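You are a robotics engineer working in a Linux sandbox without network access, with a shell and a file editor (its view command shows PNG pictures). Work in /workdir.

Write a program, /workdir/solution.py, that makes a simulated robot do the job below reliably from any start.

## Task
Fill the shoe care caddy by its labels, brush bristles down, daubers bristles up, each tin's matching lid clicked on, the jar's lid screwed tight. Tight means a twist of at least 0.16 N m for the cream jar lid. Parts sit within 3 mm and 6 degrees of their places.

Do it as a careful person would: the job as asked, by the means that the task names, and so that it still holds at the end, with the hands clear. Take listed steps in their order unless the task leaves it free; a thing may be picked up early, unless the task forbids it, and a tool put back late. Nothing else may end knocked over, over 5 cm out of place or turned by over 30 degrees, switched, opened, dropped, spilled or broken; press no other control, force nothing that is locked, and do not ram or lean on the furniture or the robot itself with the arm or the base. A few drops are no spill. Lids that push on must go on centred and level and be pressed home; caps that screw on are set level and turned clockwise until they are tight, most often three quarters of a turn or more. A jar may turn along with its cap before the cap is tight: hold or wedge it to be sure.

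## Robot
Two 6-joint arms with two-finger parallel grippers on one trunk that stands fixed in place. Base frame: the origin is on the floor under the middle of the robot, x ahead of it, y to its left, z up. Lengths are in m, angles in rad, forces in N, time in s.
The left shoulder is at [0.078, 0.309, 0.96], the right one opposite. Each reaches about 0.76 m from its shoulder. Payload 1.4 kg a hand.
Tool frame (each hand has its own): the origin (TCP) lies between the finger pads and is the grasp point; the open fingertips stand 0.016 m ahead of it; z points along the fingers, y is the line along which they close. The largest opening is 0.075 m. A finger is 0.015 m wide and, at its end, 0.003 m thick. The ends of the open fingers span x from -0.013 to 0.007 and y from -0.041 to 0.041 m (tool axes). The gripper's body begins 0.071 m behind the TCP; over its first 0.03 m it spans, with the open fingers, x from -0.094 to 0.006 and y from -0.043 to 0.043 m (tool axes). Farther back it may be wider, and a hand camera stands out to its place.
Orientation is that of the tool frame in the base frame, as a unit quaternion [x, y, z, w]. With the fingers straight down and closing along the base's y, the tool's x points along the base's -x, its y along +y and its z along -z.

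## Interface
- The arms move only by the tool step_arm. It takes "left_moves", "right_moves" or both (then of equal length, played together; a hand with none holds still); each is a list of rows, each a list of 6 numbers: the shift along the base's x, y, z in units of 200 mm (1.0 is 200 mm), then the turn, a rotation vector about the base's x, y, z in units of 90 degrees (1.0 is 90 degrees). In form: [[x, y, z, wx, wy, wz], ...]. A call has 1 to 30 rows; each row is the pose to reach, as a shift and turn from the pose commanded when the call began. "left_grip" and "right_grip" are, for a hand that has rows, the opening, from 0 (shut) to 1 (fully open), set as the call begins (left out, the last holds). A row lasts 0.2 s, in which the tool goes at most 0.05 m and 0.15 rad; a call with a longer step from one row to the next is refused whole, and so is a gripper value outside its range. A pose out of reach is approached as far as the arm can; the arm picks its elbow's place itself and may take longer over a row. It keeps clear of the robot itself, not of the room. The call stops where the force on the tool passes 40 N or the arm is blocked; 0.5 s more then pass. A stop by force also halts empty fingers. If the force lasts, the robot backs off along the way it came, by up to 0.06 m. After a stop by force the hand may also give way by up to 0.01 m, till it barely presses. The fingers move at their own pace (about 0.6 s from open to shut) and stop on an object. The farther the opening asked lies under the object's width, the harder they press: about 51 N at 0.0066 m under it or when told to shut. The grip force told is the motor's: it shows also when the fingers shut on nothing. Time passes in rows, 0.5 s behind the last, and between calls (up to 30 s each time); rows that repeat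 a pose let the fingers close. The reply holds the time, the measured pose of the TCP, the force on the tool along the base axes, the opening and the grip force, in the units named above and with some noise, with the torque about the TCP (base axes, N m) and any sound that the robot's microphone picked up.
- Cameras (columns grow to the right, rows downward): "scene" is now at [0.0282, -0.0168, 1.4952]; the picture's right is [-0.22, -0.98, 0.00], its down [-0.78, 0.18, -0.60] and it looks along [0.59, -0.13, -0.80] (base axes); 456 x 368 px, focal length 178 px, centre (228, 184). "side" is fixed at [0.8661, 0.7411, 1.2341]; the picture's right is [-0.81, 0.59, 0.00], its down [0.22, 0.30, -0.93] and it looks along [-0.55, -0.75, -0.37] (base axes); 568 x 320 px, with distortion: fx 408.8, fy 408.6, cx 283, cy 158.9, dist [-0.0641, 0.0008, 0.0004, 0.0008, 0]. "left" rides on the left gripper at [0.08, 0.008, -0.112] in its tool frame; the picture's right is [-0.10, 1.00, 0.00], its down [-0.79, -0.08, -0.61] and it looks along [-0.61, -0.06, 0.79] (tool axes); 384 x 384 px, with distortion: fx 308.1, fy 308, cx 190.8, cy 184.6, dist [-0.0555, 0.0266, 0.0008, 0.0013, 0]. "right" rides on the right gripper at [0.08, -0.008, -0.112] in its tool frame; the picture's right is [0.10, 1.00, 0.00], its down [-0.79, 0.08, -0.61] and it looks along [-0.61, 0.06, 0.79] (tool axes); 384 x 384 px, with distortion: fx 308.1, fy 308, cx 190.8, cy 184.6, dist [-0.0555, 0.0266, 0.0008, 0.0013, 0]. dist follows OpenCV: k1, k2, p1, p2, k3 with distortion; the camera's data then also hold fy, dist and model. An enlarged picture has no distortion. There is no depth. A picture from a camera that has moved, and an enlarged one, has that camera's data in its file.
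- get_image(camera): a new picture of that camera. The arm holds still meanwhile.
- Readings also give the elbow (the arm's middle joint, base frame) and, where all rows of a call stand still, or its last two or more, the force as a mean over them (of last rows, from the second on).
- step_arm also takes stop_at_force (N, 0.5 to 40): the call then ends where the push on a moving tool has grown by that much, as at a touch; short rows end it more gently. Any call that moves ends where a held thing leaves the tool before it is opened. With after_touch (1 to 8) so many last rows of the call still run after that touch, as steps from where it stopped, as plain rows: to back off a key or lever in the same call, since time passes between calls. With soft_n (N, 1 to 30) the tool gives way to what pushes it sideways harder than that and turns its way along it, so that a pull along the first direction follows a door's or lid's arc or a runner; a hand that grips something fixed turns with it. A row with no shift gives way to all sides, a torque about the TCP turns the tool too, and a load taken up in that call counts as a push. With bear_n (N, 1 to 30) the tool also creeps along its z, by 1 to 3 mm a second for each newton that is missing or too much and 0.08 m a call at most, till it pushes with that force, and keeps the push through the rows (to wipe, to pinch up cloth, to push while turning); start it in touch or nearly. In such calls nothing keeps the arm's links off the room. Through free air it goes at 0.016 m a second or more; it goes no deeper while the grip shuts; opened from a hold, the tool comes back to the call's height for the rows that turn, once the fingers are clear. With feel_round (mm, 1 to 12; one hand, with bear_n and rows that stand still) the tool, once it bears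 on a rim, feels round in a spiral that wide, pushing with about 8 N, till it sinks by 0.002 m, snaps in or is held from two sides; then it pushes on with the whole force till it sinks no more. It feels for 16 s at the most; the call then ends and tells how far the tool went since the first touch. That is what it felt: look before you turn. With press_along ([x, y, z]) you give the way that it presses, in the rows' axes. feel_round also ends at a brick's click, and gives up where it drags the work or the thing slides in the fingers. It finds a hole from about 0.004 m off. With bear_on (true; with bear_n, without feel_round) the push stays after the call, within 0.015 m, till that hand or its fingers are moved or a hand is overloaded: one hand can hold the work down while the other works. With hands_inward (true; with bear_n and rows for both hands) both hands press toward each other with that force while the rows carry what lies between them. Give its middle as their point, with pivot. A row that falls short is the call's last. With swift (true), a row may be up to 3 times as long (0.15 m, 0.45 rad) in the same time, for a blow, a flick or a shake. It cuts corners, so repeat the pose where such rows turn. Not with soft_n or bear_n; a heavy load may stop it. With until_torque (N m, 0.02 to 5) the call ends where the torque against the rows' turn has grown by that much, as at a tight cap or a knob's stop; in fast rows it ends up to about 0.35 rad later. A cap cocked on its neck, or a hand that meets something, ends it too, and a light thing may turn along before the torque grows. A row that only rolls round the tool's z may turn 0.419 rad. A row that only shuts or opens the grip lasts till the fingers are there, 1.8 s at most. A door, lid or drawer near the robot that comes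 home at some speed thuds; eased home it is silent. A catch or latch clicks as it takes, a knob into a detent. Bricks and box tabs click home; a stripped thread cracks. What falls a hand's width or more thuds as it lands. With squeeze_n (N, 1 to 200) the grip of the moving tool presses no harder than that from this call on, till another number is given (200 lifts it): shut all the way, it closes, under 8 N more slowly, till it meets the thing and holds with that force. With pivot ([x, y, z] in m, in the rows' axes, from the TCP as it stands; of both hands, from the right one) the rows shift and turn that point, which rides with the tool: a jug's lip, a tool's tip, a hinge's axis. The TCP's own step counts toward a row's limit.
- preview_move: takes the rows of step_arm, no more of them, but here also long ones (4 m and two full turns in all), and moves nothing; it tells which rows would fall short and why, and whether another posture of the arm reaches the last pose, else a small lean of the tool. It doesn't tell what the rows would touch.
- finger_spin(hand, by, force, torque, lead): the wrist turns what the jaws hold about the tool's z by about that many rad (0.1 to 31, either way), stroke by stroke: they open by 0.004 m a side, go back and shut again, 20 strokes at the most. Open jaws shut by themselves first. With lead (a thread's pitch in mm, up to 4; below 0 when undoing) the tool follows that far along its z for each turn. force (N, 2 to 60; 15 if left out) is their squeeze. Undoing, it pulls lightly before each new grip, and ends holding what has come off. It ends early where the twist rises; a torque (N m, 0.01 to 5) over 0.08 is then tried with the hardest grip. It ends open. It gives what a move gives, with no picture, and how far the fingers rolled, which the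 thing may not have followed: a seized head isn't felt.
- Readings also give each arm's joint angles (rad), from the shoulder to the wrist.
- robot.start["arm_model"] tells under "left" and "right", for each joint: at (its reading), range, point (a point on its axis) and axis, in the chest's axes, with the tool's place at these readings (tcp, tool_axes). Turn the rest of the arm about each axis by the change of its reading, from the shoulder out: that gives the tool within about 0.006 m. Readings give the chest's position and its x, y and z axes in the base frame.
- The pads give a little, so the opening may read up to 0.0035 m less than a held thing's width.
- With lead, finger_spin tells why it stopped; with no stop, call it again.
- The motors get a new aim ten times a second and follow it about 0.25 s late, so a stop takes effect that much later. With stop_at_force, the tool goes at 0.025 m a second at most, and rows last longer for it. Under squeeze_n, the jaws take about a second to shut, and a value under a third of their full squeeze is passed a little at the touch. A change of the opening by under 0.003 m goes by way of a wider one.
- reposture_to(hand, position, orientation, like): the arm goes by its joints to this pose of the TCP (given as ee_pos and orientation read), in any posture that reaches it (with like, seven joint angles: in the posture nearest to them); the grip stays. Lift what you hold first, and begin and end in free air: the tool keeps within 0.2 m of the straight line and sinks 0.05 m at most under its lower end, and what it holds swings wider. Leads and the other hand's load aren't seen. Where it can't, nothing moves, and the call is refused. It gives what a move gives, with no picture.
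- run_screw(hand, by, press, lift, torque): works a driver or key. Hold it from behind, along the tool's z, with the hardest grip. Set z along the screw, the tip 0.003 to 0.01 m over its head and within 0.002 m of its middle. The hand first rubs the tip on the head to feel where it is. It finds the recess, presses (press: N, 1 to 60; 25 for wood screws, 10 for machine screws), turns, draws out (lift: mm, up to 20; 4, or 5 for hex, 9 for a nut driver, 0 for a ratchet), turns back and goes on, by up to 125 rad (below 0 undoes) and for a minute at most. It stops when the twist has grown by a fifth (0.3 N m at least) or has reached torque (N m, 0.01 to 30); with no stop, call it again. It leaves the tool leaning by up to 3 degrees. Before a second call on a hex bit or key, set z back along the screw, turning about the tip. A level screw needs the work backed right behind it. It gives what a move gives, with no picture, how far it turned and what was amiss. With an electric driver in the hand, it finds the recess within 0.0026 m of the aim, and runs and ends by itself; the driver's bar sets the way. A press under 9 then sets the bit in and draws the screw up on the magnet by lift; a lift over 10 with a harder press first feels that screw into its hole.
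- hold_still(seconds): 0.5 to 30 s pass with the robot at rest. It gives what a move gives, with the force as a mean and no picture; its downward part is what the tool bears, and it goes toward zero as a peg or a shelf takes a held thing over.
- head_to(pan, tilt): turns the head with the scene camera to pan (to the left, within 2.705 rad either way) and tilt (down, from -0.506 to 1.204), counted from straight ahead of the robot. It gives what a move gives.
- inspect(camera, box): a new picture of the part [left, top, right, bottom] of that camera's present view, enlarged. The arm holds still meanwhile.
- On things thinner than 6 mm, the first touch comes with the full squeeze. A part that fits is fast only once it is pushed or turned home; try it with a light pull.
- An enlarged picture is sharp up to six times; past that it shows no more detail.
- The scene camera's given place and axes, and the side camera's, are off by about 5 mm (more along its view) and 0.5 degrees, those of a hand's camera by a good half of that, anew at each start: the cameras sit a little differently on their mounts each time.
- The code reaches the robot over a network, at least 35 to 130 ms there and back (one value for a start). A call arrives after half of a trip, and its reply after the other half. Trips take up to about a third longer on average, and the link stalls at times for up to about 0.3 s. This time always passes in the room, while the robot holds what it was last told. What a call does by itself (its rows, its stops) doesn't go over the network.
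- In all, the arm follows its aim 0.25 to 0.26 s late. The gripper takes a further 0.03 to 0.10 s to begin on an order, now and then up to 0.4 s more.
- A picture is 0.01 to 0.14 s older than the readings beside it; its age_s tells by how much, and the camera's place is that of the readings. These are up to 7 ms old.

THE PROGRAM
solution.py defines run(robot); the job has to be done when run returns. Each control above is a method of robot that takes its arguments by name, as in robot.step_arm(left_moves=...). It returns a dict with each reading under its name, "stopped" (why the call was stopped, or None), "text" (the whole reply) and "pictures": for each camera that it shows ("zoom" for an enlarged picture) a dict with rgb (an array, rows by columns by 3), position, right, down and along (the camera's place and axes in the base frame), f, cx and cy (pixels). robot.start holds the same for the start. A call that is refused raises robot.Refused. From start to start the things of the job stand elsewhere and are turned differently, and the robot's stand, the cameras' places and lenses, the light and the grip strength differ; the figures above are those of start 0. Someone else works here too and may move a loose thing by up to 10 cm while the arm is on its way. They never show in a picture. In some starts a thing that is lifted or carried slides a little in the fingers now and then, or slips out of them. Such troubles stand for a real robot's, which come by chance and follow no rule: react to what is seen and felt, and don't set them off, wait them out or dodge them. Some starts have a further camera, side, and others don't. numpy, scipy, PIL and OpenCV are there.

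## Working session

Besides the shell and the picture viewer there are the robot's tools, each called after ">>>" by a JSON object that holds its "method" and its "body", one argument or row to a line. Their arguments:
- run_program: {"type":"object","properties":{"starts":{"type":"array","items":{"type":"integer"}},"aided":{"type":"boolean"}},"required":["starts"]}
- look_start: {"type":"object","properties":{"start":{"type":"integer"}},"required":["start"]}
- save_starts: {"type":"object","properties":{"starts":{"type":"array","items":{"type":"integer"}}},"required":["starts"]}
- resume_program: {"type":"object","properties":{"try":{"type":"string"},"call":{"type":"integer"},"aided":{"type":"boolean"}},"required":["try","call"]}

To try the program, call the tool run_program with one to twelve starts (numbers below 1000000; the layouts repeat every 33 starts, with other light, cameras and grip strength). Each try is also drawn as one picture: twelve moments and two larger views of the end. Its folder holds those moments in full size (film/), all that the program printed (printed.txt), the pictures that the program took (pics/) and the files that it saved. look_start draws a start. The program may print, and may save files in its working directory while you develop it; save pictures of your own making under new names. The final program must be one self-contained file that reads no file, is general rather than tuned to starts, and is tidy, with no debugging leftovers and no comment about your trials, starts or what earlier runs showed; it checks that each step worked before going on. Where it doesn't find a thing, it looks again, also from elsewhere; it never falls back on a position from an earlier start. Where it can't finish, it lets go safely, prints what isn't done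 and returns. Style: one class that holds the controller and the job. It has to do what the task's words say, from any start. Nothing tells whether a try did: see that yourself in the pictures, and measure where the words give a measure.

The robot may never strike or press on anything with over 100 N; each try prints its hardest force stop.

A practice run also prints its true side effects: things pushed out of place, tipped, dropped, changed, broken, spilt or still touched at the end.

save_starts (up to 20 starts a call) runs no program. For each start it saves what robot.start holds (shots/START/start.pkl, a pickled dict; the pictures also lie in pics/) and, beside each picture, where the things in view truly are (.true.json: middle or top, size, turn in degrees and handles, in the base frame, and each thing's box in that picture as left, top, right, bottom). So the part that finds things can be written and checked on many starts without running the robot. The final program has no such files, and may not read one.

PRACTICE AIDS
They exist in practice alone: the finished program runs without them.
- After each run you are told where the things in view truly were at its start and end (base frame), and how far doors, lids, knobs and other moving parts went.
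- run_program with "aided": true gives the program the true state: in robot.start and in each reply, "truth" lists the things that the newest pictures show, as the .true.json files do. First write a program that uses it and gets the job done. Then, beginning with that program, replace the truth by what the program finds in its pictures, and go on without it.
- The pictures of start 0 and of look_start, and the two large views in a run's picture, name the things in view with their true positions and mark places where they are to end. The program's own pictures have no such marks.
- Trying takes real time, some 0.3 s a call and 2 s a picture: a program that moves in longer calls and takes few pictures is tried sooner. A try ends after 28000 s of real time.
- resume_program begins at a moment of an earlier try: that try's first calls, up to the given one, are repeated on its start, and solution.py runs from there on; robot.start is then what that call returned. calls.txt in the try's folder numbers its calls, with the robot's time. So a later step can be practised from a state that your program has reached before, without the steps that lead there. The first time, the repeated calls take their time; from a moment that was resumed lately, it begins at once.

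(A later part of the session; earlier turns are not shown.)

```bash
cd /workdir && cat src/f_plan.py
```

```text
    # ------------------------------------------------------------ planning

    def clearance(self, arm, q, opening, without=(), load=None):
        """The least room round the arm at each row of motor angles; load is (shape, pose in the tool)."""
        opening = np.broadcast_to(opening, len(q))
        if len(q) > 2000:
            return np.concatenate([self.clearance(arm, q[k:k + 2000], opening[k:k + 2000], without, load)
                                   for k in range(0, len(q), 2000)])
        _, elbow, wrist, _, tool = self.links_at(arm, q)
        spread = opening[:, None, None] / 2 * Y
        fingers = FINGER_BALLS[:, :3] + spread
        groups = [(tool, fingers, FINGER_BALLS), (tool, fingers * (1, -1, 1), FINGER_BALLS),
                  (tool, BODY_BALLS[:, :3], BODY_BALLS), (wrist, WRIST_BALLS[:, :3], WRIST_BALLS),
                  (elbow, FOREARM_BALLS[:, :3], FOREARM_BALLS)]
        if load:
            skin = apply(load[1], load[0].hull[::len(load[0].hull) // 60 + 1])
            groups.append((tool, skin, np.zeros((len(skin), 4))))
        centres = np.concatenate([apply(T, points) for T, points, _ in groups], 1)
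        radii = np.concatenate([balls[:, 3] for _, _, balls in groups])
        low, high = (centres - radii[:, None]).min(1) - 0.02, (centres + radii[:, None]).max(1) + 0.02
        room = np.minimum((box_distance(apply(inv(self.base), centres), TRUNK) - radii).min(1), 0.02)
        for box in np.vstack([GROUND, KEEP_OUT]):
            near = (room > -GRAZE) & (low < box[1::2]).all(1) & (high > box[::2]).all(1)
            room[near] = np.minimum(room[near], (box_distance(centres[near], [box]) - radii).min(1))
        for shape, T in self.solids(*without):
            hull = apply(T, shape.hull)
            near = (room > -GRAZE) & (low < hull.max(0)).all(1) & (high > hull.min(0)).all(1)
            margin = radii + 0.005 * (middle(shape, T)[2] - hull[:, 2].min() > 3 * shape.half.min())
            room[near] = np.minimum(room[near], (shape_distance(shape, T, centres[near]) - margin).min(1))
        return room

    @staticmethod
    def backed(tool, shape, T):
        """Tool poses drawn back from a grasp, within the fingers' plane, till the tips clear the solid."""
        closing = tool[..., :3, 1]
        way = unit(Z - closing[..., 2:] * closing - tool[..., :3, 2])
        top = (apply(T, shape.hull[::3]) * way[..., None, :]).sum(-1).max(-1)
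        nip = (apply(tool, NIP[None])[..., 0, :] * way).sum(-1)
        return pose(way * np.clip(top - nip + 0.016, 0.035, 0.06)[..., None]) @ tool

    def grasp_costs(self, arm, part, grasps, poses, gape, lift, wanted=True):
        """What each grasp costs at each of the part's poses; infinite where it collides or is out of reach."""
        tools = poses[..., None, :, :] @ grasps.tools
        index = np.nonzero((tools[..., 2, 2] < 0.1) & (abs(tools[..., 2, 1]) < 0.45) & wanted)
        tool = tools[index]
        opening = np.minimum(grasps.widths[index[-1]] + np.broadcast_to(gape, len(poses))[index[0]], FULL_OPENING)
        q = self.motors_for(arm, tool)
        room, spare = np.full(len(q), 0.02), joint_room(q)
        shut = grasps.widths[index[-1]] - 0.005
        for stage, width in ((tool, opening), (tool, shut), (raised(tool, lift), opening),
                             (self.backed(tool, part.shape, poses[index[:-1]]), opening)):
            alive = np.nonzero((room > -GRAZE) & (spare > -0.015))[0]
            there = q[alive] if stage is tool else self.motors_for(arm, stage[alive])
            spare[alive] = np.minimum(spare[alive], joint_room(there))
            there, alive = there[spare[alive] > -0.015], alive[spare[alive] > -0.015]
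            room[alive] = np.minimum(room[alive], self.clearance(arm, there, width[alive], (part, part.on)))
        cost = (0.5 * (1 + tool[:, 2, 2]) + 3 * abs(tool[:, 2, 1]) + 0.04 * q[:, 5] ** 2
                + 0.3 * (q[:, 4] - np.pi / 2) ** 2 + 6 * np.maximum(q[:, 0] - 0.9, 0)
                + 0.8 * np.exp(-np.maximum(room, -GRAZE) / 0.0015) + 0.8 * np.exp(-np.maximum(spare, 0) / 0.07)
                + 200 * np.maximum(-spare, 0) + 0.8 * np.exp((np.cos(q[:, 2] - 0.24) - 0.976) / 0.08))
        costs = np.full(tools.shape[:-2], np.inf)
        costs[index] = np.where((room > -GRAZE) & (spare > -0.015), cost, np.inf)
        return costs

    def home_costs(self, arm, part, grasps):
        """Grasp costs at the part's seats; a cap's hold for a whole stroke, with the wrist over the fingertips."""
        lever = abs(grasps.tools[:, 2, 0] + 0.24) * (part.kind == 'cap')
        costs = self.grasp_costs(arm, part, grasps, self.seats(part), 0.006, part.depth + 0.016, lever < 0.5)
        if part.kind == 'cap':
            costs = np.max([np.roll(costs, k, 0) for k in range(round(STROKE / (15 * DEG)) + 1)], 0)
        return costs + 12 * lever ** 2

    @staticmethod
    def seat_of(part):
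        """Where the part belongs: in its slot, or on the part that it closes."""
        return part.seat if part.on is None else part.on.seat @ pose((part.on.shape.height - part.depth) * Z)

    def seats(self, part):
        """The poses in which the part may go to its place; the brush may lean, which lengthens the arm's reach."""
        leans, _ = leanings((4, 7, 10) if part.kind == 'brush' else (), X, 5 * MM)
        return (self.seat_of(part) @ symmetries(part.shape)[:, None] @ leans).reshape(-1, 4, 4)

    def seated(self, part, leeway=1.0):
        """Whether the part lies at its place."""
        if part.pose is None:
            return False
        miss = gap(self.seat_of(part) @ symmetries(part.shape), part.pose)
        yaw = 0 if part.shape.round else abs(miss[:, 5]).min()
        worst = max(norm(miss[0, :2]) / 0.0025, abs(miss[0, 2]) / 0.0028, max(slope(part.pose), yaw) / (5 * DEG))
        return bool(worst < leeway)

    def rest_stations(self, part, lying=False):
        """Free places where the part can be put down for a new grasp: upright, and if asked on its side too."""
        shape, stations = part.shape, self.berths(part)[:2 * (part.kind == 'dauber')]
        upright, on_side, _ = (turns[::2] for turns in resting_turns(shape))
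        for spots, turns in ((REST_SPOTS, upright[:len(upright) * (not stations)]), (REST_SPOTS[:6], on_side[:99 * lying])):
            poses = (pose(spots)[:, None] @ turns).reshape(-1, 4, 4)
            hull = apply(poses, shape.hull)
            poses = raised(poses, -hull[..., 2].min(1, initial=1.0))
            stations += list(poses[box_distance(apply(poses, shape.hull), FIXTURES).min(1) > 3 * MM])
        return np.array([T for T in stations if all(shape_distance(other, place, apply(T, shape.hull)).min() > 0.012
                                                    for other, place in self.solids(part))]).reshape(-1, 4, 4)

    @staticmethod
    def drops(part, stations, level=False):
        """Poses in which the part may be let go at each station, level or a little tipped; and their costs."""
        tips, angles = leanings(() if level or part.kind == 'dauber' else (10, 18) if part.on else (12,), Y, 0)
        poses = np.concatenate([stations @ tip for tip in tips], 1)
        return raised(poses, -apply(poses, part.shape.hull)[..., 2].min(-1)), np.repeat(3 * angles, stations.shape[1])

    def plan(self, part):
        """The first move of the cheapest way to bring the part home, directly or by putting it down on the way."""
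        same, seats, grasps = symmetries(part.shape), self.seats(part), part.grasps
        homes = np.array([self.home_costs(arm, part, grasps) for arm in self.arms])
        home = homes.min(1) + part.penalty
        if part.on is not None and self.seated(part, 2) and (part.kind == 'cap' or part.failures % 2):
            a, g = np.unravel_index(np.argmin(home + grasps.costs), home.shape)
            seat = seats[homes[a, :, g].argmin()]
            return self.move(part, home[a, g], a, g, seat, np.eye(4), 0.012, seat, True)

        axis, height = X, 0.7 * part.shape.height
        if part.kind == 'block':
            axis, height = np.eye(3)[abs(part.pose[2, :3]).argmax()], part.shape.height / 2
        leans, angles = leanings(ASKEW.get(part.kind, ()), axis, height)
        starts, angles = (part.pose @ same[:, None] @ leans).reshape(-1, 4, 4), np.tile(angles, len(same))
        gapes = 0.016 + 0.025 * angles
        takes = np.array([self.grasp_costs(arm, part, grasps, starts, gapes, part.lift) for arm in self.arms])
        takes += 4 * angles[:, None]
        take = takes.min(1) + grasps.costs + part.penalty

        def first_move(onward, goal, is_home):
            a, s, g = np.unravel_index(np.argmin(take[:, None] + onward), onward.shape)
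            k = takes[a, :, g].argmin()
            return self.move(part, take[a, g] + onward[a, s, g], a, g, part.pose @ same[k // len(leans)],
                             leans[k % len(leans)], gapes[k], goal(a, s, g), is_home)

        best = first_move(homes, lambda a, s, g: seats[s], True)
        if best and best.cost < 2.2 or not (np.isfinite(take).any() and np.isfinite(home).any()):
            return best
        for lying, relays in ((False, 1), (True, 1), (True, 3)):
            stations = self.rest_stations(part, lying)[:, None] @ same[::1 + 2 * lying * part.shape.round]
            if not len(stations):
                continue
            drops, tipping = self.drops(part, stations, lying)
            spare = (np.arange(len(grasps.costs)) % 2 == 0) & (grasps.costs < 0.25) & (relays > 1)
            drop, again = (np.array([self.grasp_costs(arm, part, grasps, poses, 0.014, part.lift, np.isfinite(c) | spare)
                                     for arm, c in zip(self.arms, costs)])
                           for poses, costs in ((drops, take), (stations, home)))
            drop += tipping[:, None]
            onward = home
            for _ in range(relays + 1):
                via = drop.min(2) + (again.min(2) + grasps.costs + onward[:, None]).min((0, 2))[:, None] + 1.0
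                onward = np.minimum(home, via.min(1))
            relay = first_move(via, lambda a, s, g: drops[s, drop[a, s, :, g].argmin()], False)
            if best or relay:
                return min(filter(None, (best, relay)), key=lambda move: move.cost)

    def move(self, part, cost, a, g, start, lean, gape, goal, home):
        """One carrying of a part: by which arm and grasp, from where and how far askew, to where."""
        if np.isfinite(cost):
            width = part.grasps.widths[g]
            return Record(part=part, cost=cost, arm=self.arms[a], index=a, grasp=part.grasps.tools[g], width=width,
                          opening=min(width + gape, FULL_OPENING), start=start, lean=lean, goal=goal, home=home)

    def lifted(self, arm, q, height):
        """Motor angles with the tool at least this high, drawn in or out as far as the arm's reach asks."""
        tool = self.tool_at(arm, q)
        rise = height - tool[2, 3]
        if rise < 0.004:
            return q
        outward = unit((tool[:3, 3] - (self.base @ arm.stand)[:3, 3]) * (1, 1, 0))
        shifts = rise * (Z + np.array([0, -0.25, 0.25, -0.5, 0.5, -1, 1])[:, None] * outward)
        options = self.motors_for(arm, pose(shifts) @ tool)
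        options = options[joint_room(options) > 0]
        return options[0] if len(options) else np.clip(q - [0, rise / 0.4, 0, 0, 0, 0], JOINT_LOW, JOINT_HIGH)

    def route(self, arm, goal, opening, without=()):
        """A clear path of motor angles to the goal, as low as may be; None if there is none."""
        load = (arm.held.shape, arm.hold) if arm.held else None
        without = (*without, arm.held)

        def climb(q, height):
            return [q, self.lifted(arm, q, min(height, self.tool_at(arm, q)[2, 3] + 0.04)), self.lifted(arm, q, height)]

        climbs = [(climb(arm.q, height), climb(goal, height)[::-1]) for height in (0.06, 0.085, 0.11, 0.14, 0.17, 0.21)]
        ways = [[arm.q, goal]] + [up + down for up, down in climbs]
        for up, down in climbs[2:]:
            ways += [[*up, np.r_[turned[0], tucked[1:]], *down] for tucked, turned in ((up[-1], down[0]), (down[0], up[-1]))]
        for up, down in climbs[2:] * 10:
            via = np.clip((up[-1] + down[0]) / 2 + self.random.normal(size=6) * 0.25, JOINT_LOW, JOINT_HIGH)
            ways.append([*up, via, *down])
        best = (-np.inf, None)
        for way in ways:
            legs = [np.linspace(a, b, int(max(abs(b - a) / [0.05, 0.05, 0.06, 0.08, 0.08, 0.11])) + 2)[1:]
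                    for a, b in zip(way, way[1:]) if (a != b).any()]
            path = np.vstack([arm.q, *legs])
            fine = np.insert(path, np.arange(1, len(path)), (path[1:] + path[:-1]) / 2, axis=0)
            room = self.clearance(arm, fine, opening, without, load)
            gone = np.r_[0, np.cumsum(norm(np.diff(self.tool_at(arm, fine)[:, :3, 3], axis=0)))]
            needed = np.minimum(0.014, np.minimum(room[0] + 0.2 * gone, room[-1] + 0.2 * (gone[-1] - gone)) - MM)
            spare = (room - needed).min()
            if spare > best[0] and room.min() > min(room[0], room[-1], 0.005) - 0.003:
                best = (spare, legs)
            if spare >= 0:
                break
        return best[1]

    def travel(self, arm, goal, opening=None, without=()):
        """Moves the arm to motor angles by a clear route, after parking the other one."""
        for other in self.arms:
            if other is not arm and norm(other.q - PARKED) > 0.15:
                self.follow(other, PARKED)
        return self.follow(arm, goal, opening, without)

    def follow(self, arm, goal, opening=None, without=()):
        if goal is arm.q or not joint_room(goal) > -0.03:
            return goal is arm.q
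        legs = self.route(arm, goal, max(opening or 0, arm.opening), without)
        if legs is None:
            return False
        options = {} if opening is None else {f'{arm.name}_grip': min(opening / FULL_OPENING, 1.0)}
        if len(legs) > 1 and not self.glide(arm, np.vstack([[*leg, leg[-1]] for leg in legs[:-1]]), rest=0, **options):
            return False
        return self.glide(arm, np.linspace(arm.q, goal, len(legs[-1]) + 1)[1:], rest=2, **options)
```

```bash
cd /workdir && cat src/g_job.py
```

```text
    # ------------------------------------------------------------ handling

    def face(self, arm, spot, height, pitch=0, roll=0):
        """Brings the hand to some height, with its camera on the spot or as near to that as the arm reaches."""
        stand = (self.base @ arm.stand)[:3, 3]
        heading = np.arctan2(spot[1] - stand[1], spot[0] - stand[0])
        turn = spin(Z, heading + roll * DEG) @ spin(Y, pitch * DEG) @ FINGERS_DOWN
        sight = turn[:3, :3] @ (Z - 0.4 * X)
        aims = np.linspace(spot, stand * (1, 1, 0), 30)
        options = self.motors_for(arm, pose(aims + sight * height / sight[2]) @ turn)
        options = options[joint_room(options) > 0.1]
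        options = options[self.clearance(arm, options, FULL_OPENING) > 0.018]
        return len(options) > 0 and self.travel(arm, options[0], FULL_OPENING)

    def calibrate_arm(self, arm):
        """Shows the caddy and the board to the hand camera, to learn the arm's errors and the camera's mount."""
        mounted = False
        for x, y, height, pitch, roll in ((-30, 50, 170, 0, 0), (-30, 50, 130, -10, 45), (-30, 50, 130, 10, -45),
                                          (-30, 50, 100, -25, 0), (-60, 200, 170, -10, 0), (70, 380, 130, -10, 0),
                                          (-110, 380, 130, 0, 0), (-110, 380, 110, 20, -50)):
            if self.face(arm, np.array([x, y * arm.side, 0]) * MM, height * MM, pitch, roll):
                view = self.hand_view(arm)
                mounted = mounted or self.fit_mount(arm, [view]).support > 0.2
                self.calibrate(arm, view)

    def look(self, arm):
        """A picture through the hand camera that also refines the arm's calibration."""
        if arm.held:
            arm.held.pose = self.tool_at(arm) @ arm.hold
        view = self.hand_view(arm)
        self.calibrate(arm, view)
        return view

    def withdraw(self, arm, part):
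        self.glide(arm, self.straight(arm, self.backed(self.tool_at(arm), part.shape, part.pose), 0.008))

    def found_as_planned(self, move):
        """Looks at the part from close by; tells whether it lies as the move expects."""
        part = move.part
        view, others = self.look(move.arm), self.solids(part)
        fit = self.located(view, part, move.start, 4, others)
        unmoved = self.judged(view, part, move.start, (2, 2, 1.5, 1, 1, 1.5), others)
        if not alike(fit.pose, move.start, 0.012, 12 * DEG) and unmoved.merit > fit.merit - 0.25:
            fit = unmoved
        confirmed = fit.support > 0.5 and alike(fit.pose, move.start, 0.006, 8 * DEG)
        if fit.merit < 1.0 - 0.2 * part.doubts and not confirmed:
            part.pose = None
            part.doubts += 1
            return False
        part.pose = fit.pose
        return alike(fit.pose, move.start, 0.015, 14 * DEG)

    def pick(self, move):
        """Grasps the part from just above it; tells whether the hand holds it."""
        arm, part = move.arm, move.part
        nip = part.pose @ move.lean @ move.grasp @ pose(NIP)
        to_plan = gap(part.pose, move.start) * (0, 0, 0, 1, 1, 1)
        tools = moved(nip, np.linspace(0, 1, 4)[:, None] * to_plan * min(1, 5 * DEG / (norm(to_plan) + 1e-9))) @ pose(-NIP)
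        tool = tools[np.argmax(np.minimum(joint_room(self.motors_for(arm, tools)), 0.05))]
        if not self.reaches(arm, tool):
            return False
        self.settle(arm, self.backed(tool, part.shape, part.pose) @ pose(NIP), (3, 8, 4, 4))
        self.glide(arm, self.straight(arm, raised(tool, 2 * MM)))
        if self.settle(arm, tool @ pose(NIP), (1.2, 1.2, 1.5, 1.5)) < 3:
            self.grip(arm, 0, rows=6)
            if move.width - 0.013 < arm.opening < move.width + 0.004:
                hold = inv(self.tool_at(arm)) @ part.pose
                across = Y - hold[1, 2] * hold[:3, 2] if part.shape.round else hold[:3, :3] @ move.grasp[:3, 1]
                hold = pose(NIP, np.cross(across, Y)) @ pose(-NIP) @ hold
                arm.held, arm.hold = part, pose(-middle(part.shape, hold)[1] * Y) @ hold
                arm.taken = arm.hold
                return True
            self.grip(arm, move.opening)
        self.withdraw(arm, part)
        return False

    def holding(self, arm):
        """Tells whether the fingers still hold their part, and notes it as lost if they do not."""
        if arm.held:
            self.call('hold_still', seconds=0.6)
            if arm.opening < 2 * arm.held.shape.half.min() - 0.014:
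                arm.held.pose, arm.held = None, None
        return arm.held is not None

    def look_at_hold(self, arm):
        """Measures how the part lies in the fingers: as it was taken, unless the picture shows that it slid."""
        part = arm.held
        view = self.look(arm)
        tool = view.hand.tool
        pitch = 0.25 if part.shape.height < 0.02 else 1.2
        fit, slid = (self.fit_shape([view], part.shape, tool @ arm.taken, sigma, tool @ pose(NIP), self.solids(part))
                     for sigma in ((1.5, 1, 1.5, 0.4, pitch, 1), (6, 1, 6, 0.6, 7, 1.5)))
        if slid.support > fit.support + 0.08:
            fit, arm.taken = slid, inv(tool) @ slid.pose
        arm.hold, part.pose = inv(tool) @ fit.pose, fit.pose
        return fit

    def as_held(self, arm, goal):
        """The goal for the held part, turned about its axis as the part is now."""
        return turned_like(arm.held.shape, goal, self.tool_at(arm) @ arm.hold)

    def height_over(self, arm, goal):
        return (self.tool_at(arm) @ arm.hold)[2, 3] - goal[2, 3]

    def rise(self, arm, height):
        self.glide(arm, self.straight(arm, raised(self.tool_at(arm), height)), rest=1)

    def lower(self, arm, goal):
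        """Lowers the held part in steps till it rests on something; tells how far above the goal that is."""
        height = self.height_over(arm, goal)
        while True:
            aim = height - 9 * MM if height > 12 * MM else -6 * MM
            self.glide(arm, self.straight(arm, raised(self.as_held(arm, goal), aim) @ inv(arm.hold), 0.005), free=False)
            before, height = height, self.height_over(arm, goal)
            if aim < 0 or height > before - 3 * MM:
                return height

    def enter(self, arm, mouth):
        """Lines the held part up by sight over the mouth of a hole and swings it in by the shoulder alone."""
        swing = self.base[:3, :3] @ jacobian(arm.side, arm.q, arm.hold)[:3, 1]
        along = swing / swing[2]
        tolerance = (0.45, 2.8, 1.5, 20 if arm.held.shape.round else 0.025 / arm.held.shape.half[0])
        for _ in range(4):
            hover = pose(4.5 * MM * along) @ self.as_held(arm, mouth)
            self.settle(arm, hover, tolerance, arm.hold, along)
            if not self.holding(arm):
                return False
            self.look_at_hold(arm)
            if self.settle(arm, hover, tolerance, arm.hold, along, tries=0) < 1.6:
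                break
        if self.settle(arm, hover, tolerance, arm.hold, along) > 5:
            return False
        stroke = np.eye(6)[1] * (self.height_over(arm, mouth) + 6 * MM) / -swing[2]
        self.glide(arm, arm.q + np.linspace(0, 1, 4)[1:, None] * stroke, free=False)
        if self.height_over(arm, mouth) > -1.5 * MM:
            self.step(arm, [[0] * 6] * 3, bear_n=9, feel_round=4, press_along=[0, 0, -1])
            self.reset_aim(arm)
        return self.height_over(arm, mouth) < -1.5 * MM

    def put(self, arm, goals, costs, first, depth):
        """Sets the held part down at one of the goals, so deep in a hole; costs(grasps) rates them for a grasp."""
        goal, offsets, shunned = first, [0, 1.8, -1.8, 0, 3.4, -3.4], np.zeros(len(goals))
        for _ in range(6):
            rated = costs(Record(tools=inv(arm.hold)[None], widths=np.array([arm.opening])))[:, 0] + shunned
            if not np.isfinite(rated).any():
                break
            if goal is None or rated[goal] > rated.min() + 1.5:
                goal = rated.argmin()
            above = self.motors_for(arm, raised(goals[goal], depth + 0.016) @ inv(arm.hold))
            arrived = self.travel(arm, above)
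            shunned[goal] += 2 * (not arrived)
            if not self.holding(arm):
                break
            before = arm.hold
            self.look_at_hold(arm)
            if not arrived or norm(gap(before, arm.hold) / np.repeat([5 * MM, 5 * DEG], 3)) > 1:
                continue
            if not depth:
                self.settle(arm, raised(goals[goal], 0.006), (2, 3, 1.5, 3), arm.hold)
            sight = unit((arm.held.pose[:3, 3] - (self.tool_at(arm) @ arm.mount)[:3, 3]) * (1, 1, 0))
            if not depth or self.enter(arm, pose(offsets.pop(0) * MM * sight + depth * Z) @ goals[goal]):
                short = self.lower(arm, goals[goal])
                if self.holding(arm) and (short < max(0.4 * depth, depth - 0.013) or not depth):
                    return goals[goal]
            if 'snap' in self.sounds and self.holding(arm):
                return goals[goal]
            if not self.holding(arm):
                break
            self.rise(arm, depth + 0.012 - self.height_over(arm, goals[goal]))
        return None

    def put_down(self, arm, goals, tipping=0.0):
        """Sets the held part down for a new grasp, at the best of these poses."""
        part = arm.held
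        return self.put(arm, goals, lambda grasps: self.grasp_costs(arm, part, grasps, goals, 0.01, part.lift)
                        + np.reshape(tipping, (-1, 1)), None, 0.025 if part.kind == 'dauber' else 0.0)

    def release(self, arm):
        """Takes the load off the arm, opens the fingers as far as there is room and draws them clear of the part."""
        part = arm.held
        self.run_rows(arm, [arm.q] * 2)
        openings = arm.opening + np.array([0.015, 0.011, 0.007])
        room = self.clearance(arm, np.tile(arm.q, (3, 1)), openings, (part, part.on))
        part.pose, arm.held = self.tool_at(arm) @ arm.hold, None
        self.grip(arm, openings[np.argmax(room > 0)] if room.max() > 0 else openings[-1])
        self.withdraw(arm, part)

    def press(self, arm, seat, force, turns=(0,)):
        """Bears down on the held lid, centred and level, while it turns clockwise through these angles."""
        return self.bear(arm, raised(seat, self.height_over(arm, seat)) @ spin(Z, -np.array(turns)), force)

    def click_on(self, arm, seat):
        """Presses the held lid home; tells whether it has clicked."""
        for force in (10, 16, 22, 28):
            self.press(arm, self.as_held(arm, seat), force)
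            if 'snap' in self.sounds and force > 10:
                return True
        return False

    def regrip(self, arm, seat):
        """Lets go of the cap, turns the hand back to where a stroke begins, and grasps the cap again."""
        self.run_rows(arm, [arm.q] * 2)
        width, start = arm.opening, raised(seat, self.height_over(arm, seat))
        self.grip(arm, width + 0.022)
        self.glide(arm, self.motors_for(arm, start @ spin(Z, np.linspace(-STROKE, 0, 21)[1:]) @ inv(arm.hold)))
        self.settle(arm, start, (0.6, 0.8, 0.8, 4), arm.hold)
        self.grip(arm, 0, rows=6)
        return abs(arm.opening - width) < 0.003

    def screw_on(self, arm, seat):
        """Turns the held cap in strokes, pressing the jar fast in its pocket; tells whether the twist shows it tight."""
        force, most, twists = 8.0, 1.5 * JAR_PRESS, []
        for stroke in range(7):
            if stroke:
                if not self.regrip(arm, seat):
                    return False
                force = min(JAR_PRESS, most)
                self.press(arm, seat, 0.45 * force)
                self.press(arm, seat, 0.8 * force)
            for turns in np.linspace(0, STROKE, 31)[1:].reshape(-1, 3):
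                if not self.press(arm, seat, force, turns):
                    most = max(0.9 * force, 0.8 * JAR_PRESS)
                    force = min(force, most)
                    continue
                twists.append(arm.moment[2])
                if stroke and len(twists) > 2 and np.median(twists[-3:]) - arm.drag > TIGHT_TWIST:
                    return True
                if stroke:
                    force = np.clip(force + 0.6 * (JAR_PRESS - arm.force[2]), 20, most)
            if not stroke and twists:
                arm.drag = min(arm.drag, np.median(twists))
        return False

    # ------------------------------------------------------------ the job

    def park(self):
        """Takes both hands aside; high over the table while it is not known where every part lies."""
        for arm in self.arms:
            if norm(arm.q - PARKED) > 0.15:
                if any(part.pose is None for part in self.parts):
                    self.follow(arm, self.lifted(arm, arm.q, 0.12))
                self.follow(arm, PARKED)

    def next_move(self):
        """The next move: for the first part that is free to go and easy to move, else for the easiest."""
        moves = []
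        for part in sorted(self.parts, key=lambda part: part.failures // 2):
            if part.done or part.pose is None or part.moves >= 10 or not (part.on is None or part.on.done):
                continue
            body = apply(self.seat_of(part), part.shape.skin.points)
            if all(shape_distance(shape, T, body).min() > -2 * MM for shape, T in self.solids(part, part.on)):
                move = self.plan(part)
                if move and (move.cost < 4 or part.kind == 'block'):
                    return move
                moves += [move] if move else []
        return min(moves, key=lambda move: move.cost, default=None)

    def carry(self, move):
        """Takes the held part to the move's goal, and closes the tin or jar with it; tells whether that worked."""
        arm, part, goal = move.arm, move.part, move.goal
        self.sounds = ''
        if move.start is not goal:
            self.rise(arm, part.lift)
            if not move.home:
                return self.put_down(arm, goal[None]) is not None
            seats = self.seats(part)
            goal = self.put(arm, seats, lambda grasps: self.home_costs(arm, part, grasps),
                            norm(gap(seats, goal)).argmin(), part.depth)
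            if goal is None:
                return False
        if part.on is None:
            return True
        closed = (self.click_on if part.kind == 'lid' else self.screw_on)(arm, goal)
        self.release(arm)
        return closed

    def set_aside(self, arm, start):
        """Sets the held part down at a free place, or where it came from, or else right below the hand."""
        part = arm.held
        goals, tipping = self.drops(part, self.rest_stations(part)[:, None] @ symmetries(part.shape))
        if len(goals) and self.put_down(arm, goals.reshape(-1, 4, 4), np.tile(tipping, len(goals))) is not None:
            return
        if self.holding(arm) and self.put_down(arm, start[None]) is None and self.holding(arm):
            self.lower_here(arm)

    def lower_here(self, arm):
        here = self.tool_at(arm) @ arm.hold
        self.lower(arm, raised(here, TABLE[5] - apply(here, arm.held.shape.hull)[:, 2].min()))

    def perform(self, move):
        """Makes one move, checks by sight where it has left the part, and shuns the grasp if it has failed."""
        arm, part = move.arm, move.part
        part.moves += 1
        self.reset_aim(arm)
        tool = move.start @ move.lean @ move.grasp
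        worked = self.travel(arm, self.motors_for(arm, self.backed(tool, part.shape, move.start)), move.opening)
        if worked and not self.found_as_planned(move):
            return
        if worked and self.pick(move):
            start = part.pose
            worked = self.carry(move)
            if not worked and self.holding(arm):
                self.set_aside(arm, start)
            if self.holding(arm):
                self.release(arm)
            part.placed = worked and move.home
            if part.kind == 'lid' and 'snap' in self.sounds:
                part.placed, part.pose = True, self.seat_of(part)
            elif part.pose is not None:
                fit = self.located(self.look(arm), part, part.pose, 3, self.solids(part))
                part.pose = fit.pose if fit.merit > 0.6 else None
            self.take_stock(part)
            worked = part.done if move.home else worked
        else:
            worked = False
        if not worked:
            part.failures += 1
            part.penalty[move.index] += 0.7 * (norm(gap(part.grasps.tools, move.grasp)[:, 3:]) < 12 * DEG)

    def free_hands(self):
        """Brings the arms to rest after a move has broken off, and sets down what they hold."""
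        for arm in self.arms:
            self.reset_aim(arm)
            if self.holding(arm):
                self.lower_here(arm)
                self.release(arm)

    def get_ready(self):
        """Finds the caddy and the parts and calibrates the arms; tells whether the caddy is there."""
        for arm in self.arms:
            self.glide(arm, np.linspace(arm.q, PARKED, 16)[1:])
        if not self.find_caddy():
            return False
        self.survey()
        for arm in self.arms:
            self.calibrate_arm(arm)
        return True

    def stow_all(self):
        """Makes one move after another, with a survey after each, and searches for parts that are missing."""
        while True:
            move = self.next_move()
            if move:
                self.perform(move)
            elif self.searches < 3 and any(part.pose is None for part in self.parts):
                self.searches += 1
                self.search()
                continue
            else:
                return
            self.survey()

    def work(self):
        """Does the whole job, takes it up anew where a call is refused, and prints what is not done."""
        ready = False
        for attempt in range(5):
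            try:
                if attempt:
                    self.free_hands()
                if ready:
                    self.survey()
                ready = ready or self.get_ready()
                if ready:
                    self.stow_all()
                    self.park()
                    break
            except (self.robot.Refused, ValueError, IndexError) as error:
                print(f'A step broke off: {error}')
        left = [part.name for part in self.parts if not part.done]
        print(f'Not done: {", ".join(left)}.' if left else 'The caddy is filled and all lids are on.')


def run(robot):
    CaddyJob(robot).work()
```

```bash
cd /workdir && cat src/d_survey.py
```

```text
    # ------------------------------------------------------------ finding things

    def zoom(self, camera, lens, pixels, most=6.0):
        """An enlarged picture of the camera that just takes in these pixels of its plain view."""
        size = np.array(lens['rgb'].shape[1::-1], float)
        low, high = pixels.min(0), pixels.max(0)
        half = size / 2 * np.clip(((high - low) / size).max(), 1 / most, 1)
        centre = np.clip((low + high) / 2, half, size - half)
        box = np.r_[centre - half, centre + half].round().astype(int).tolist()
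        return self.call('inspect', camera=camera, box=box)['pictures']['zoom']

    def scene_view(self, points, tiles=1):
        """One view of these points through the head camera, joined from enlarged pictures side by side."""
        pixels = self.project(self.view_of(self.scene.lens, self.scene.camera), points)
        (left, top), (right, bottom) = pixels.min(0), pixels.max(0)
        cuts = np.linspace(left, right, tiles + 1)
        parts = [self.view_of(self.zoom('scene', self.scene.lens, np.array([(a - 2, top), (b + 2, bottom)])),
                              self.scene.camera) for a, b in zip(cuts, cuts[1:])]
        for view in parts:
            self.balance(view, self.scene.gain)
            self.scene.gain = view.gain
        if tiles == 1:
            return view
        size = np.array(view.image.shape[1::-1])
        low = np.min([-p.centre * view.f / p.f for p in parts], 0)
        high = np.max([(size - 1 - p.centre) * view.f / p.f for p in parts], 0)
        grid = np.stack(np.meshgrid(np.arange(low[0], high[0]), np.arange(low[1], high[1])), -1)
        spots = [grid * p.f / view.f + p.centre for p in parts]
        nearest = np.argmax([np.minimum(s, size - 1 - s).min(-1) for s in spots], 0)
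        image = np.choose(nearest[..., None], [self.sample(p.image, s) * p.gain for p, s in zip(parts, spots)])
        return Record(**{**vars(view), 'image': image.astype(np.float32), 'centre': -low, 'gain': np.ones(3)})

    def find_caddy(self):
        """Finds the caddy by its labels and makes its frame that of the job."""
        for pan in (0.0, -0.5, 0.5):
            self.call('head_to', pan=pan, tilt=1.0)
            lens = self.call('get_image', camera='scene')['pictures']['scene']
            camera = frame(lens['position'], lens['right'], lens['down'], lens['along'])
            self.scene = Record(lens=lens, camera=camera, gain=np.ones(3))
            view = self.scene_view(apply(spin(Z, pan), np.array(rectangle(0.2, 0.7, -0.42, 0.3, BOARD_HEIGHT))))
            places = apply(spin(Z, pan), np.mgrid[0.28:0.66:0.005, -0.32:0.22:0.005, :1].reshape(3, -1).T)
            guesses = []
            for yaw in np.arange(-24, 25, 4) * DEG:
                tries = pose(places + BOARD_HEIGHT * Z, (pan + yaw) * Z)
                contrast = self.label_contrast(view, tries)
                guesses.append((contrast.max(), tries[contrast.argmax()]))
            caddy = max(guesses, key=lambda guess: guess[0])[1]
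            view.camera = inv(caddy) @ camera
            self.balance(view, view.gain)
            fit = self.fit_landmarks(view, np.eye(4), np.diag([4 * MM, 4 * MM, 12 * MM, 0.4 * DEG, 0.4 * DEG, 2 * DEG]))
            if fit.support > 0.35:
                caddy = caddy @ fit.motion
                self.scene.camera = inv(caddy) @ camera
                self.base = inv(pose(caddy[:3, 3], np.arctan2(caddy[1, 0], caddy[0, 0]) * Z))
                return True
        return False

    def overview(self):
        """A sharp view of the whole work area through the head camera."""
        corners = np.array(rectangle(*WORK_AREA[:5]) + rectangle(*WORK_AREA[:4], WORK_AREA[5]))
        view = self.scene_view(corners, tiles=3)
        fit = self.fit_landmarks(view, np.eye(4), np.diag([1.5 * MM, 1.5 * MM, 5 * MM] + [0.3 * DEG] * 3))
        if fit.support > 0.3:
            view.camera = self.scene.camera = inv(fit.motion) @ view.camera
        return view

    def paint_maps(self, view):
        colours = cv2.GaussianBlur(view.image, (0, 0), 0.8) * view.gain
        wanted = np.unique(np.concatenate([p.shape.paints for p in self.parts]))
        return {paint: self.likeness(colours, paint, 0.3).astype(np.float32) for paint in wanted}

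    def likely_places(self, view, maps, shape, others):
        """The free places of the work area near which the view shows the rarest of the solid's main paints."""
        places = np.mgrid[WORK_AREA[0]:WORK_AREA[1]:0.006, WORK_AREA[2]:WORK_AREA[3]:0.006, :1].reshape(3, -1).T
        middles = places + (ground_height(places) + shape.half.min() / 2)[:, None] * Z
        pixels = self.project(view, middles + (shape.height - shape.half.min()) / 2 * Z)
        free = self.framed(view, pixels) & (box_distance(places, KEEP_OUT) > 0.005)
        for other, T in others:
            free &= shape_distance(other, T, middles) > 0
        shares = np.bincount(shape.skin.paints, (1 + shape.skin.normals[:, 2]) ** 2)
        main = min(np.nonzero(shares > 0.15 * shares.sum())[0], key=lambda paint: self.sample(maps[paint], pixels).mean())
        reach = int(max(*2 * shape.half, shape.height) * view.f / (view.camera[2, 3] + 0.1))
        near = cv2.dilate(cv2.blur(maps[main], (5, 5)), np.ones((reach, reach)))
        return places[free & (self.sample(near, pixels) > 0.3)]

    def guesses(self, view, maps, shape, turns, places, effort):
        """The likeliest few poses, by colour alone, of a solid that rests at one of the places."""
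        found = []
        for turn in turns:
            origins = places + Z * (ground_height(places) - apply(turn, shape.hull)[:, 2].min())[:, None]
            scores = -0.2 * (ground_height(places) > MM)
            for group in np.array_split(np.argsort(origins[:, 1]), 4):
                eye = view.camera[:3, 3] - origins[group].mean(0)
                skin = picked(shape.skin, slice(None, None, 3))
                points = apply(turn, skin.points)
                shown = ((skin.normals @ turn[:3, :3].T * unit(eye - points)).sum(1) > 0.25)
                edges = picked(outline(shape, turn, eye), slice(None, None, 3))
                edges = picked(edges, edges.paints[:, 1] == 0)
                for spots, paints, weight in (
                        (points[shown], skin.paints[shown], 1.0),
                        (edges.points + 7 * MM * unit(edges.outward), edges.paints[:, 0], -0.5)):
                    shares = TRUST * np.sqrt(np.bincount(paints, minlength=len(PAINTS)))
                    for paint in np.unique(paints):
                        pixels = self.project(view, origins[group, None] + spots[paints == paint])
                        hits = self.sample(maps[paint], pixels) * self.framed(view, pixels)
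                        scores[group] += weight * hits.mean(1) * shares[paint] / shares.sum()
            for _ in range(2 * effort + (len(turns) == 1)):
                best = scores.argmax()
                found.append((scores[best], pose(origins[best]) @ turn))
                scores[norm(origins - origins[best]) < 0.025] = -1
        return [T for score, T in sorted(found, key=lambda guess: -guess[0])[:effort * (3 + len(turns) // 3)]
                if score > 0.12]

    def judged(self, view, part, T, sigma, others=()):
        """A refined pose of the part, with a merit from its edges and its colours."""
        fit = self.fit_shape([view], part.shape, T, sigma, others=others)
        fit.part = part
        fit.merit = fit.support + self.colour_fit(view, part.shape, fit.pose, others) if fit.count > 12 else 0.0
        fit.merit -= ODDNESS[part.kind][round(slope(fit.pose) / (90 * DEG))]
        if not self.berths_near(part, fit.pose):
            sunk = -box_distance(apply(fit.pose, part.shape.skin.points), GROUND[1:]).min()
            fit.merit -= np.clip(sunk / 0.02 - 0.1, 0, 0.3)
        if part.kind == 'block':
            fit.merit += 0.3 * self.print_fit(view, fit.pose, others)
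        return fit

    def at_rest(self, view, part, T, spread, others):
        """Fits of the part lying flat on each level that the line of sight meets near this pose."""
        shape, fits = part.shape, []
        sight = middle(shape, T) - view.camera[:3, 3]
        guesses = pose(np.array([0, -4, 4, -8, 8, -12, 12])[:, None] * MM * sight / sight[2]) @ T
        starts = np.array([resting(shape, guess) for guess in guesses])
        misses = abs(middle(shape, starts) - middle(shape, guesses))[:, 2]
        while not fits or misses.min() < 4 * MM:
            start = starts[misses.argmin()]
            misses[abs(starts[:, 2, 3] - start[2, 3]) < 4 * MM] = np.inf
            near = self.fit_shape([view], shape, start, (spread, spread, 1, 1.5, 1.5, 2 * spread), others=others)
            for flat in [resting(shape, near.pose), start][:2 - alike(near.pose, start, 2 * MM, 5 * DEG)]:
                fits.append(self.judged(view, part, flat, (1, 1, 0.3, 0.6, 0.6, 2), others))
        return fits

    def aslant(self, view, part, T, spread, others):
        """A fit of the part in any attitude, which counts for less unless both the table and the board prop it."""
        shape = part.shape
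        T = self.fit_shape([view], shape, T, (spread, spread, spread, 5, 5, 2 * spread), others=others).pose
        if ground_height(apply(T, shape.hull)).max() < MM:
            sight = middle(shape, T) - view.camera[:3, 3]
            slid = pose(np.arange(-20, 21)[:, None] * MM * sight / sight[2]) @ T
            T = slid[abs(support_gaps(shape, slid).min(1)).argmin()]
        fit = self.judged(view, part, T, (1, 1, 1, 2, 2, 2), others)
        fit.merit -= min(0.02 + abs(support_gaps(shape, fit.pose)).max() / 0.04, 0.15)
        return fit

    def berths(self, part):
        """The part's seat, and for a dauber the stands too."""
        stands = [pose((x * MM, y * MM, 0)) for x, y in STANDS if part.kind == 'dauber']
        return stands + [self.seat_of(part)] * (part.on is None or part.on.done)

    def berths_near(self, part, T):
        return [berth for berth in self.berths(part) if norm(middle(part.shape, berth) - middle(part.shape, T)) < 0.015]

    def in_berth(self, view, part, T, others):
        fit = self.judged(view, part, T, (0.8, 0.8, 1.0 if part.on else 0.4, 1, 1, 1), others)
        fit.merit += 0.1
        return fit

    def located(self, view, part, T, spread, others=()):
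        """The best fit of a part near this pose: in a berth, flat on the ground, or aslant."""
        fits = [self.in_berth(view, part, turned_like(part.shape, berth, T), others)
                for berth in self.berths_near(part, T)]
        fits += self.at_rest(view, part, T, spread, others)
        fits += [self.aslant(view, part, start, spread, others) for start in [T, *tippings(part.shape, T)]]
        best = max(fits, key=lambda fit: fit.merit)
        for other in lookalikes(part, best.pose):
            for fit in [*self.at_rest(view, part, other, spread, others), self.aslant(view, part, other, spread, others)]:
                fit.merit -= 0.03
                fits.append(fit)
        return max(fits, key=lambda fit: fit.merit)

    def sightings(self, view, maps, part, others, effort):
        """Poses at which the view may show the part, each with its merit."""
        found = [self.in_berth(view, part, T, others) for T in self.berths(part)]
        if part.done:
            found[-1].merit += 0.3
        elif part.last is not None:
            found.append(self.judged(view, part, part.last, [0.7] * 6, others))
            found[-1].merit += 0.3
        places = self.likely_places(view, maps, part.shape, others)
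        rough = []
        for turns in resting_turns(part.shape) * (len(places) > 4):
            for T in self.guesses(view, maps, part.shape, turns, places, effort):
                rough.append(self.judged(view, part, T, (4, 4, 1.5, 3, 3, 8), others))
                away = unit((T[:3, 3] - view.camera[:3, 3]) * (1, 1, 0))
                rough += [self.judged(view, part, pose(step * MM * away) @ T, (2, 2, 0.5, 1, 1, 3), others)
                          for step in (0, -7, 7)[:(2 * effort - 1) * (len(turns) == 1)]]
        tried = []
        for fit in sorted(rough, key=lambda fit: -fit.merit):
            centre = middle(part.shape, fit.pose)
            if len(tried) < 4 * effort and sum(norm(centre - other) < 0.02 for other in tried) <= effort:
                tried.append(centre)
                found.append(self.located(view, part, fit.pose, 3, others))
                found[-1].merit -= 0.2 * (ground_height(centre) > MM)
        return found

    def find_parts(self, view, wanted):
        """Gives each wanted part the best pose that the view offers and no likelier part claims."""
        maps = self.paint_maps(view) if wanted else None
        for part in wanted:
            part.last, part.pose = part.pose, None
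        for effort, enough in ((1, 1.25), (2, 0.8)):
            found = [fit for part in wanted if part.pose is None
                     for fit in self.sightings(view, maps, part, self.solids(), effort)]
            for fit in sorted(found, key=lambda fit: -fit.merit):
                part = fit.part
                skin = apply(fit.pose, part.shape.skin.points)
                if part.pose is None and fit.merit > enough and all(
                        np.mean(shape_distance(shape, T, skin) < -MM) < 0.04 for shape, T in self.solids(part.on)):
                    part.pose = fit.pose

    def survey(self):
        """Parks the arms, checks that each part is where it was, and looks for those that are not."""
        self.park()
        view = self.overview()
        shown = [part for part in self.parts if not any(p.on is part and self.seated(p, 2) for p in self.parts)]
        doubtful = [part for part in shown if part.pose is None
                    or self.judged(view, part, part.pose, [0.7] * 6, self.solids(part)).merit < 1.1]
        self.find_parts(view, doubtful)
        for part in doubtful:
            if part.done and part.pose is None:
                part.pose = self.seat_of(part)
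            self.take_stock(part)

    def take_stock(self, part):
        """A part is done once the hand has felt it go home and a picture shows it there."""
        part.done = part.placed and self.seated(part)
        if part.done:
            part.pose = self.seat_of(part)

    def search(self):
        """Looks over the table through the hand cameras for the parts that the head camera does not show."""
        for x, y in [(x, y) for y in (0.3, -0.3, 0.1, -0.1, 0.47, -0.47) for x in (-0.1, 0.09)]:
            missing = [part for part in self.parts if part.pose is None]
            arm = self.arms[y < 0]
            if missing and self.face(arm, np.array([x, y, 0]), 0.16):
                self.find_parts(self.look(arm), missing)
```

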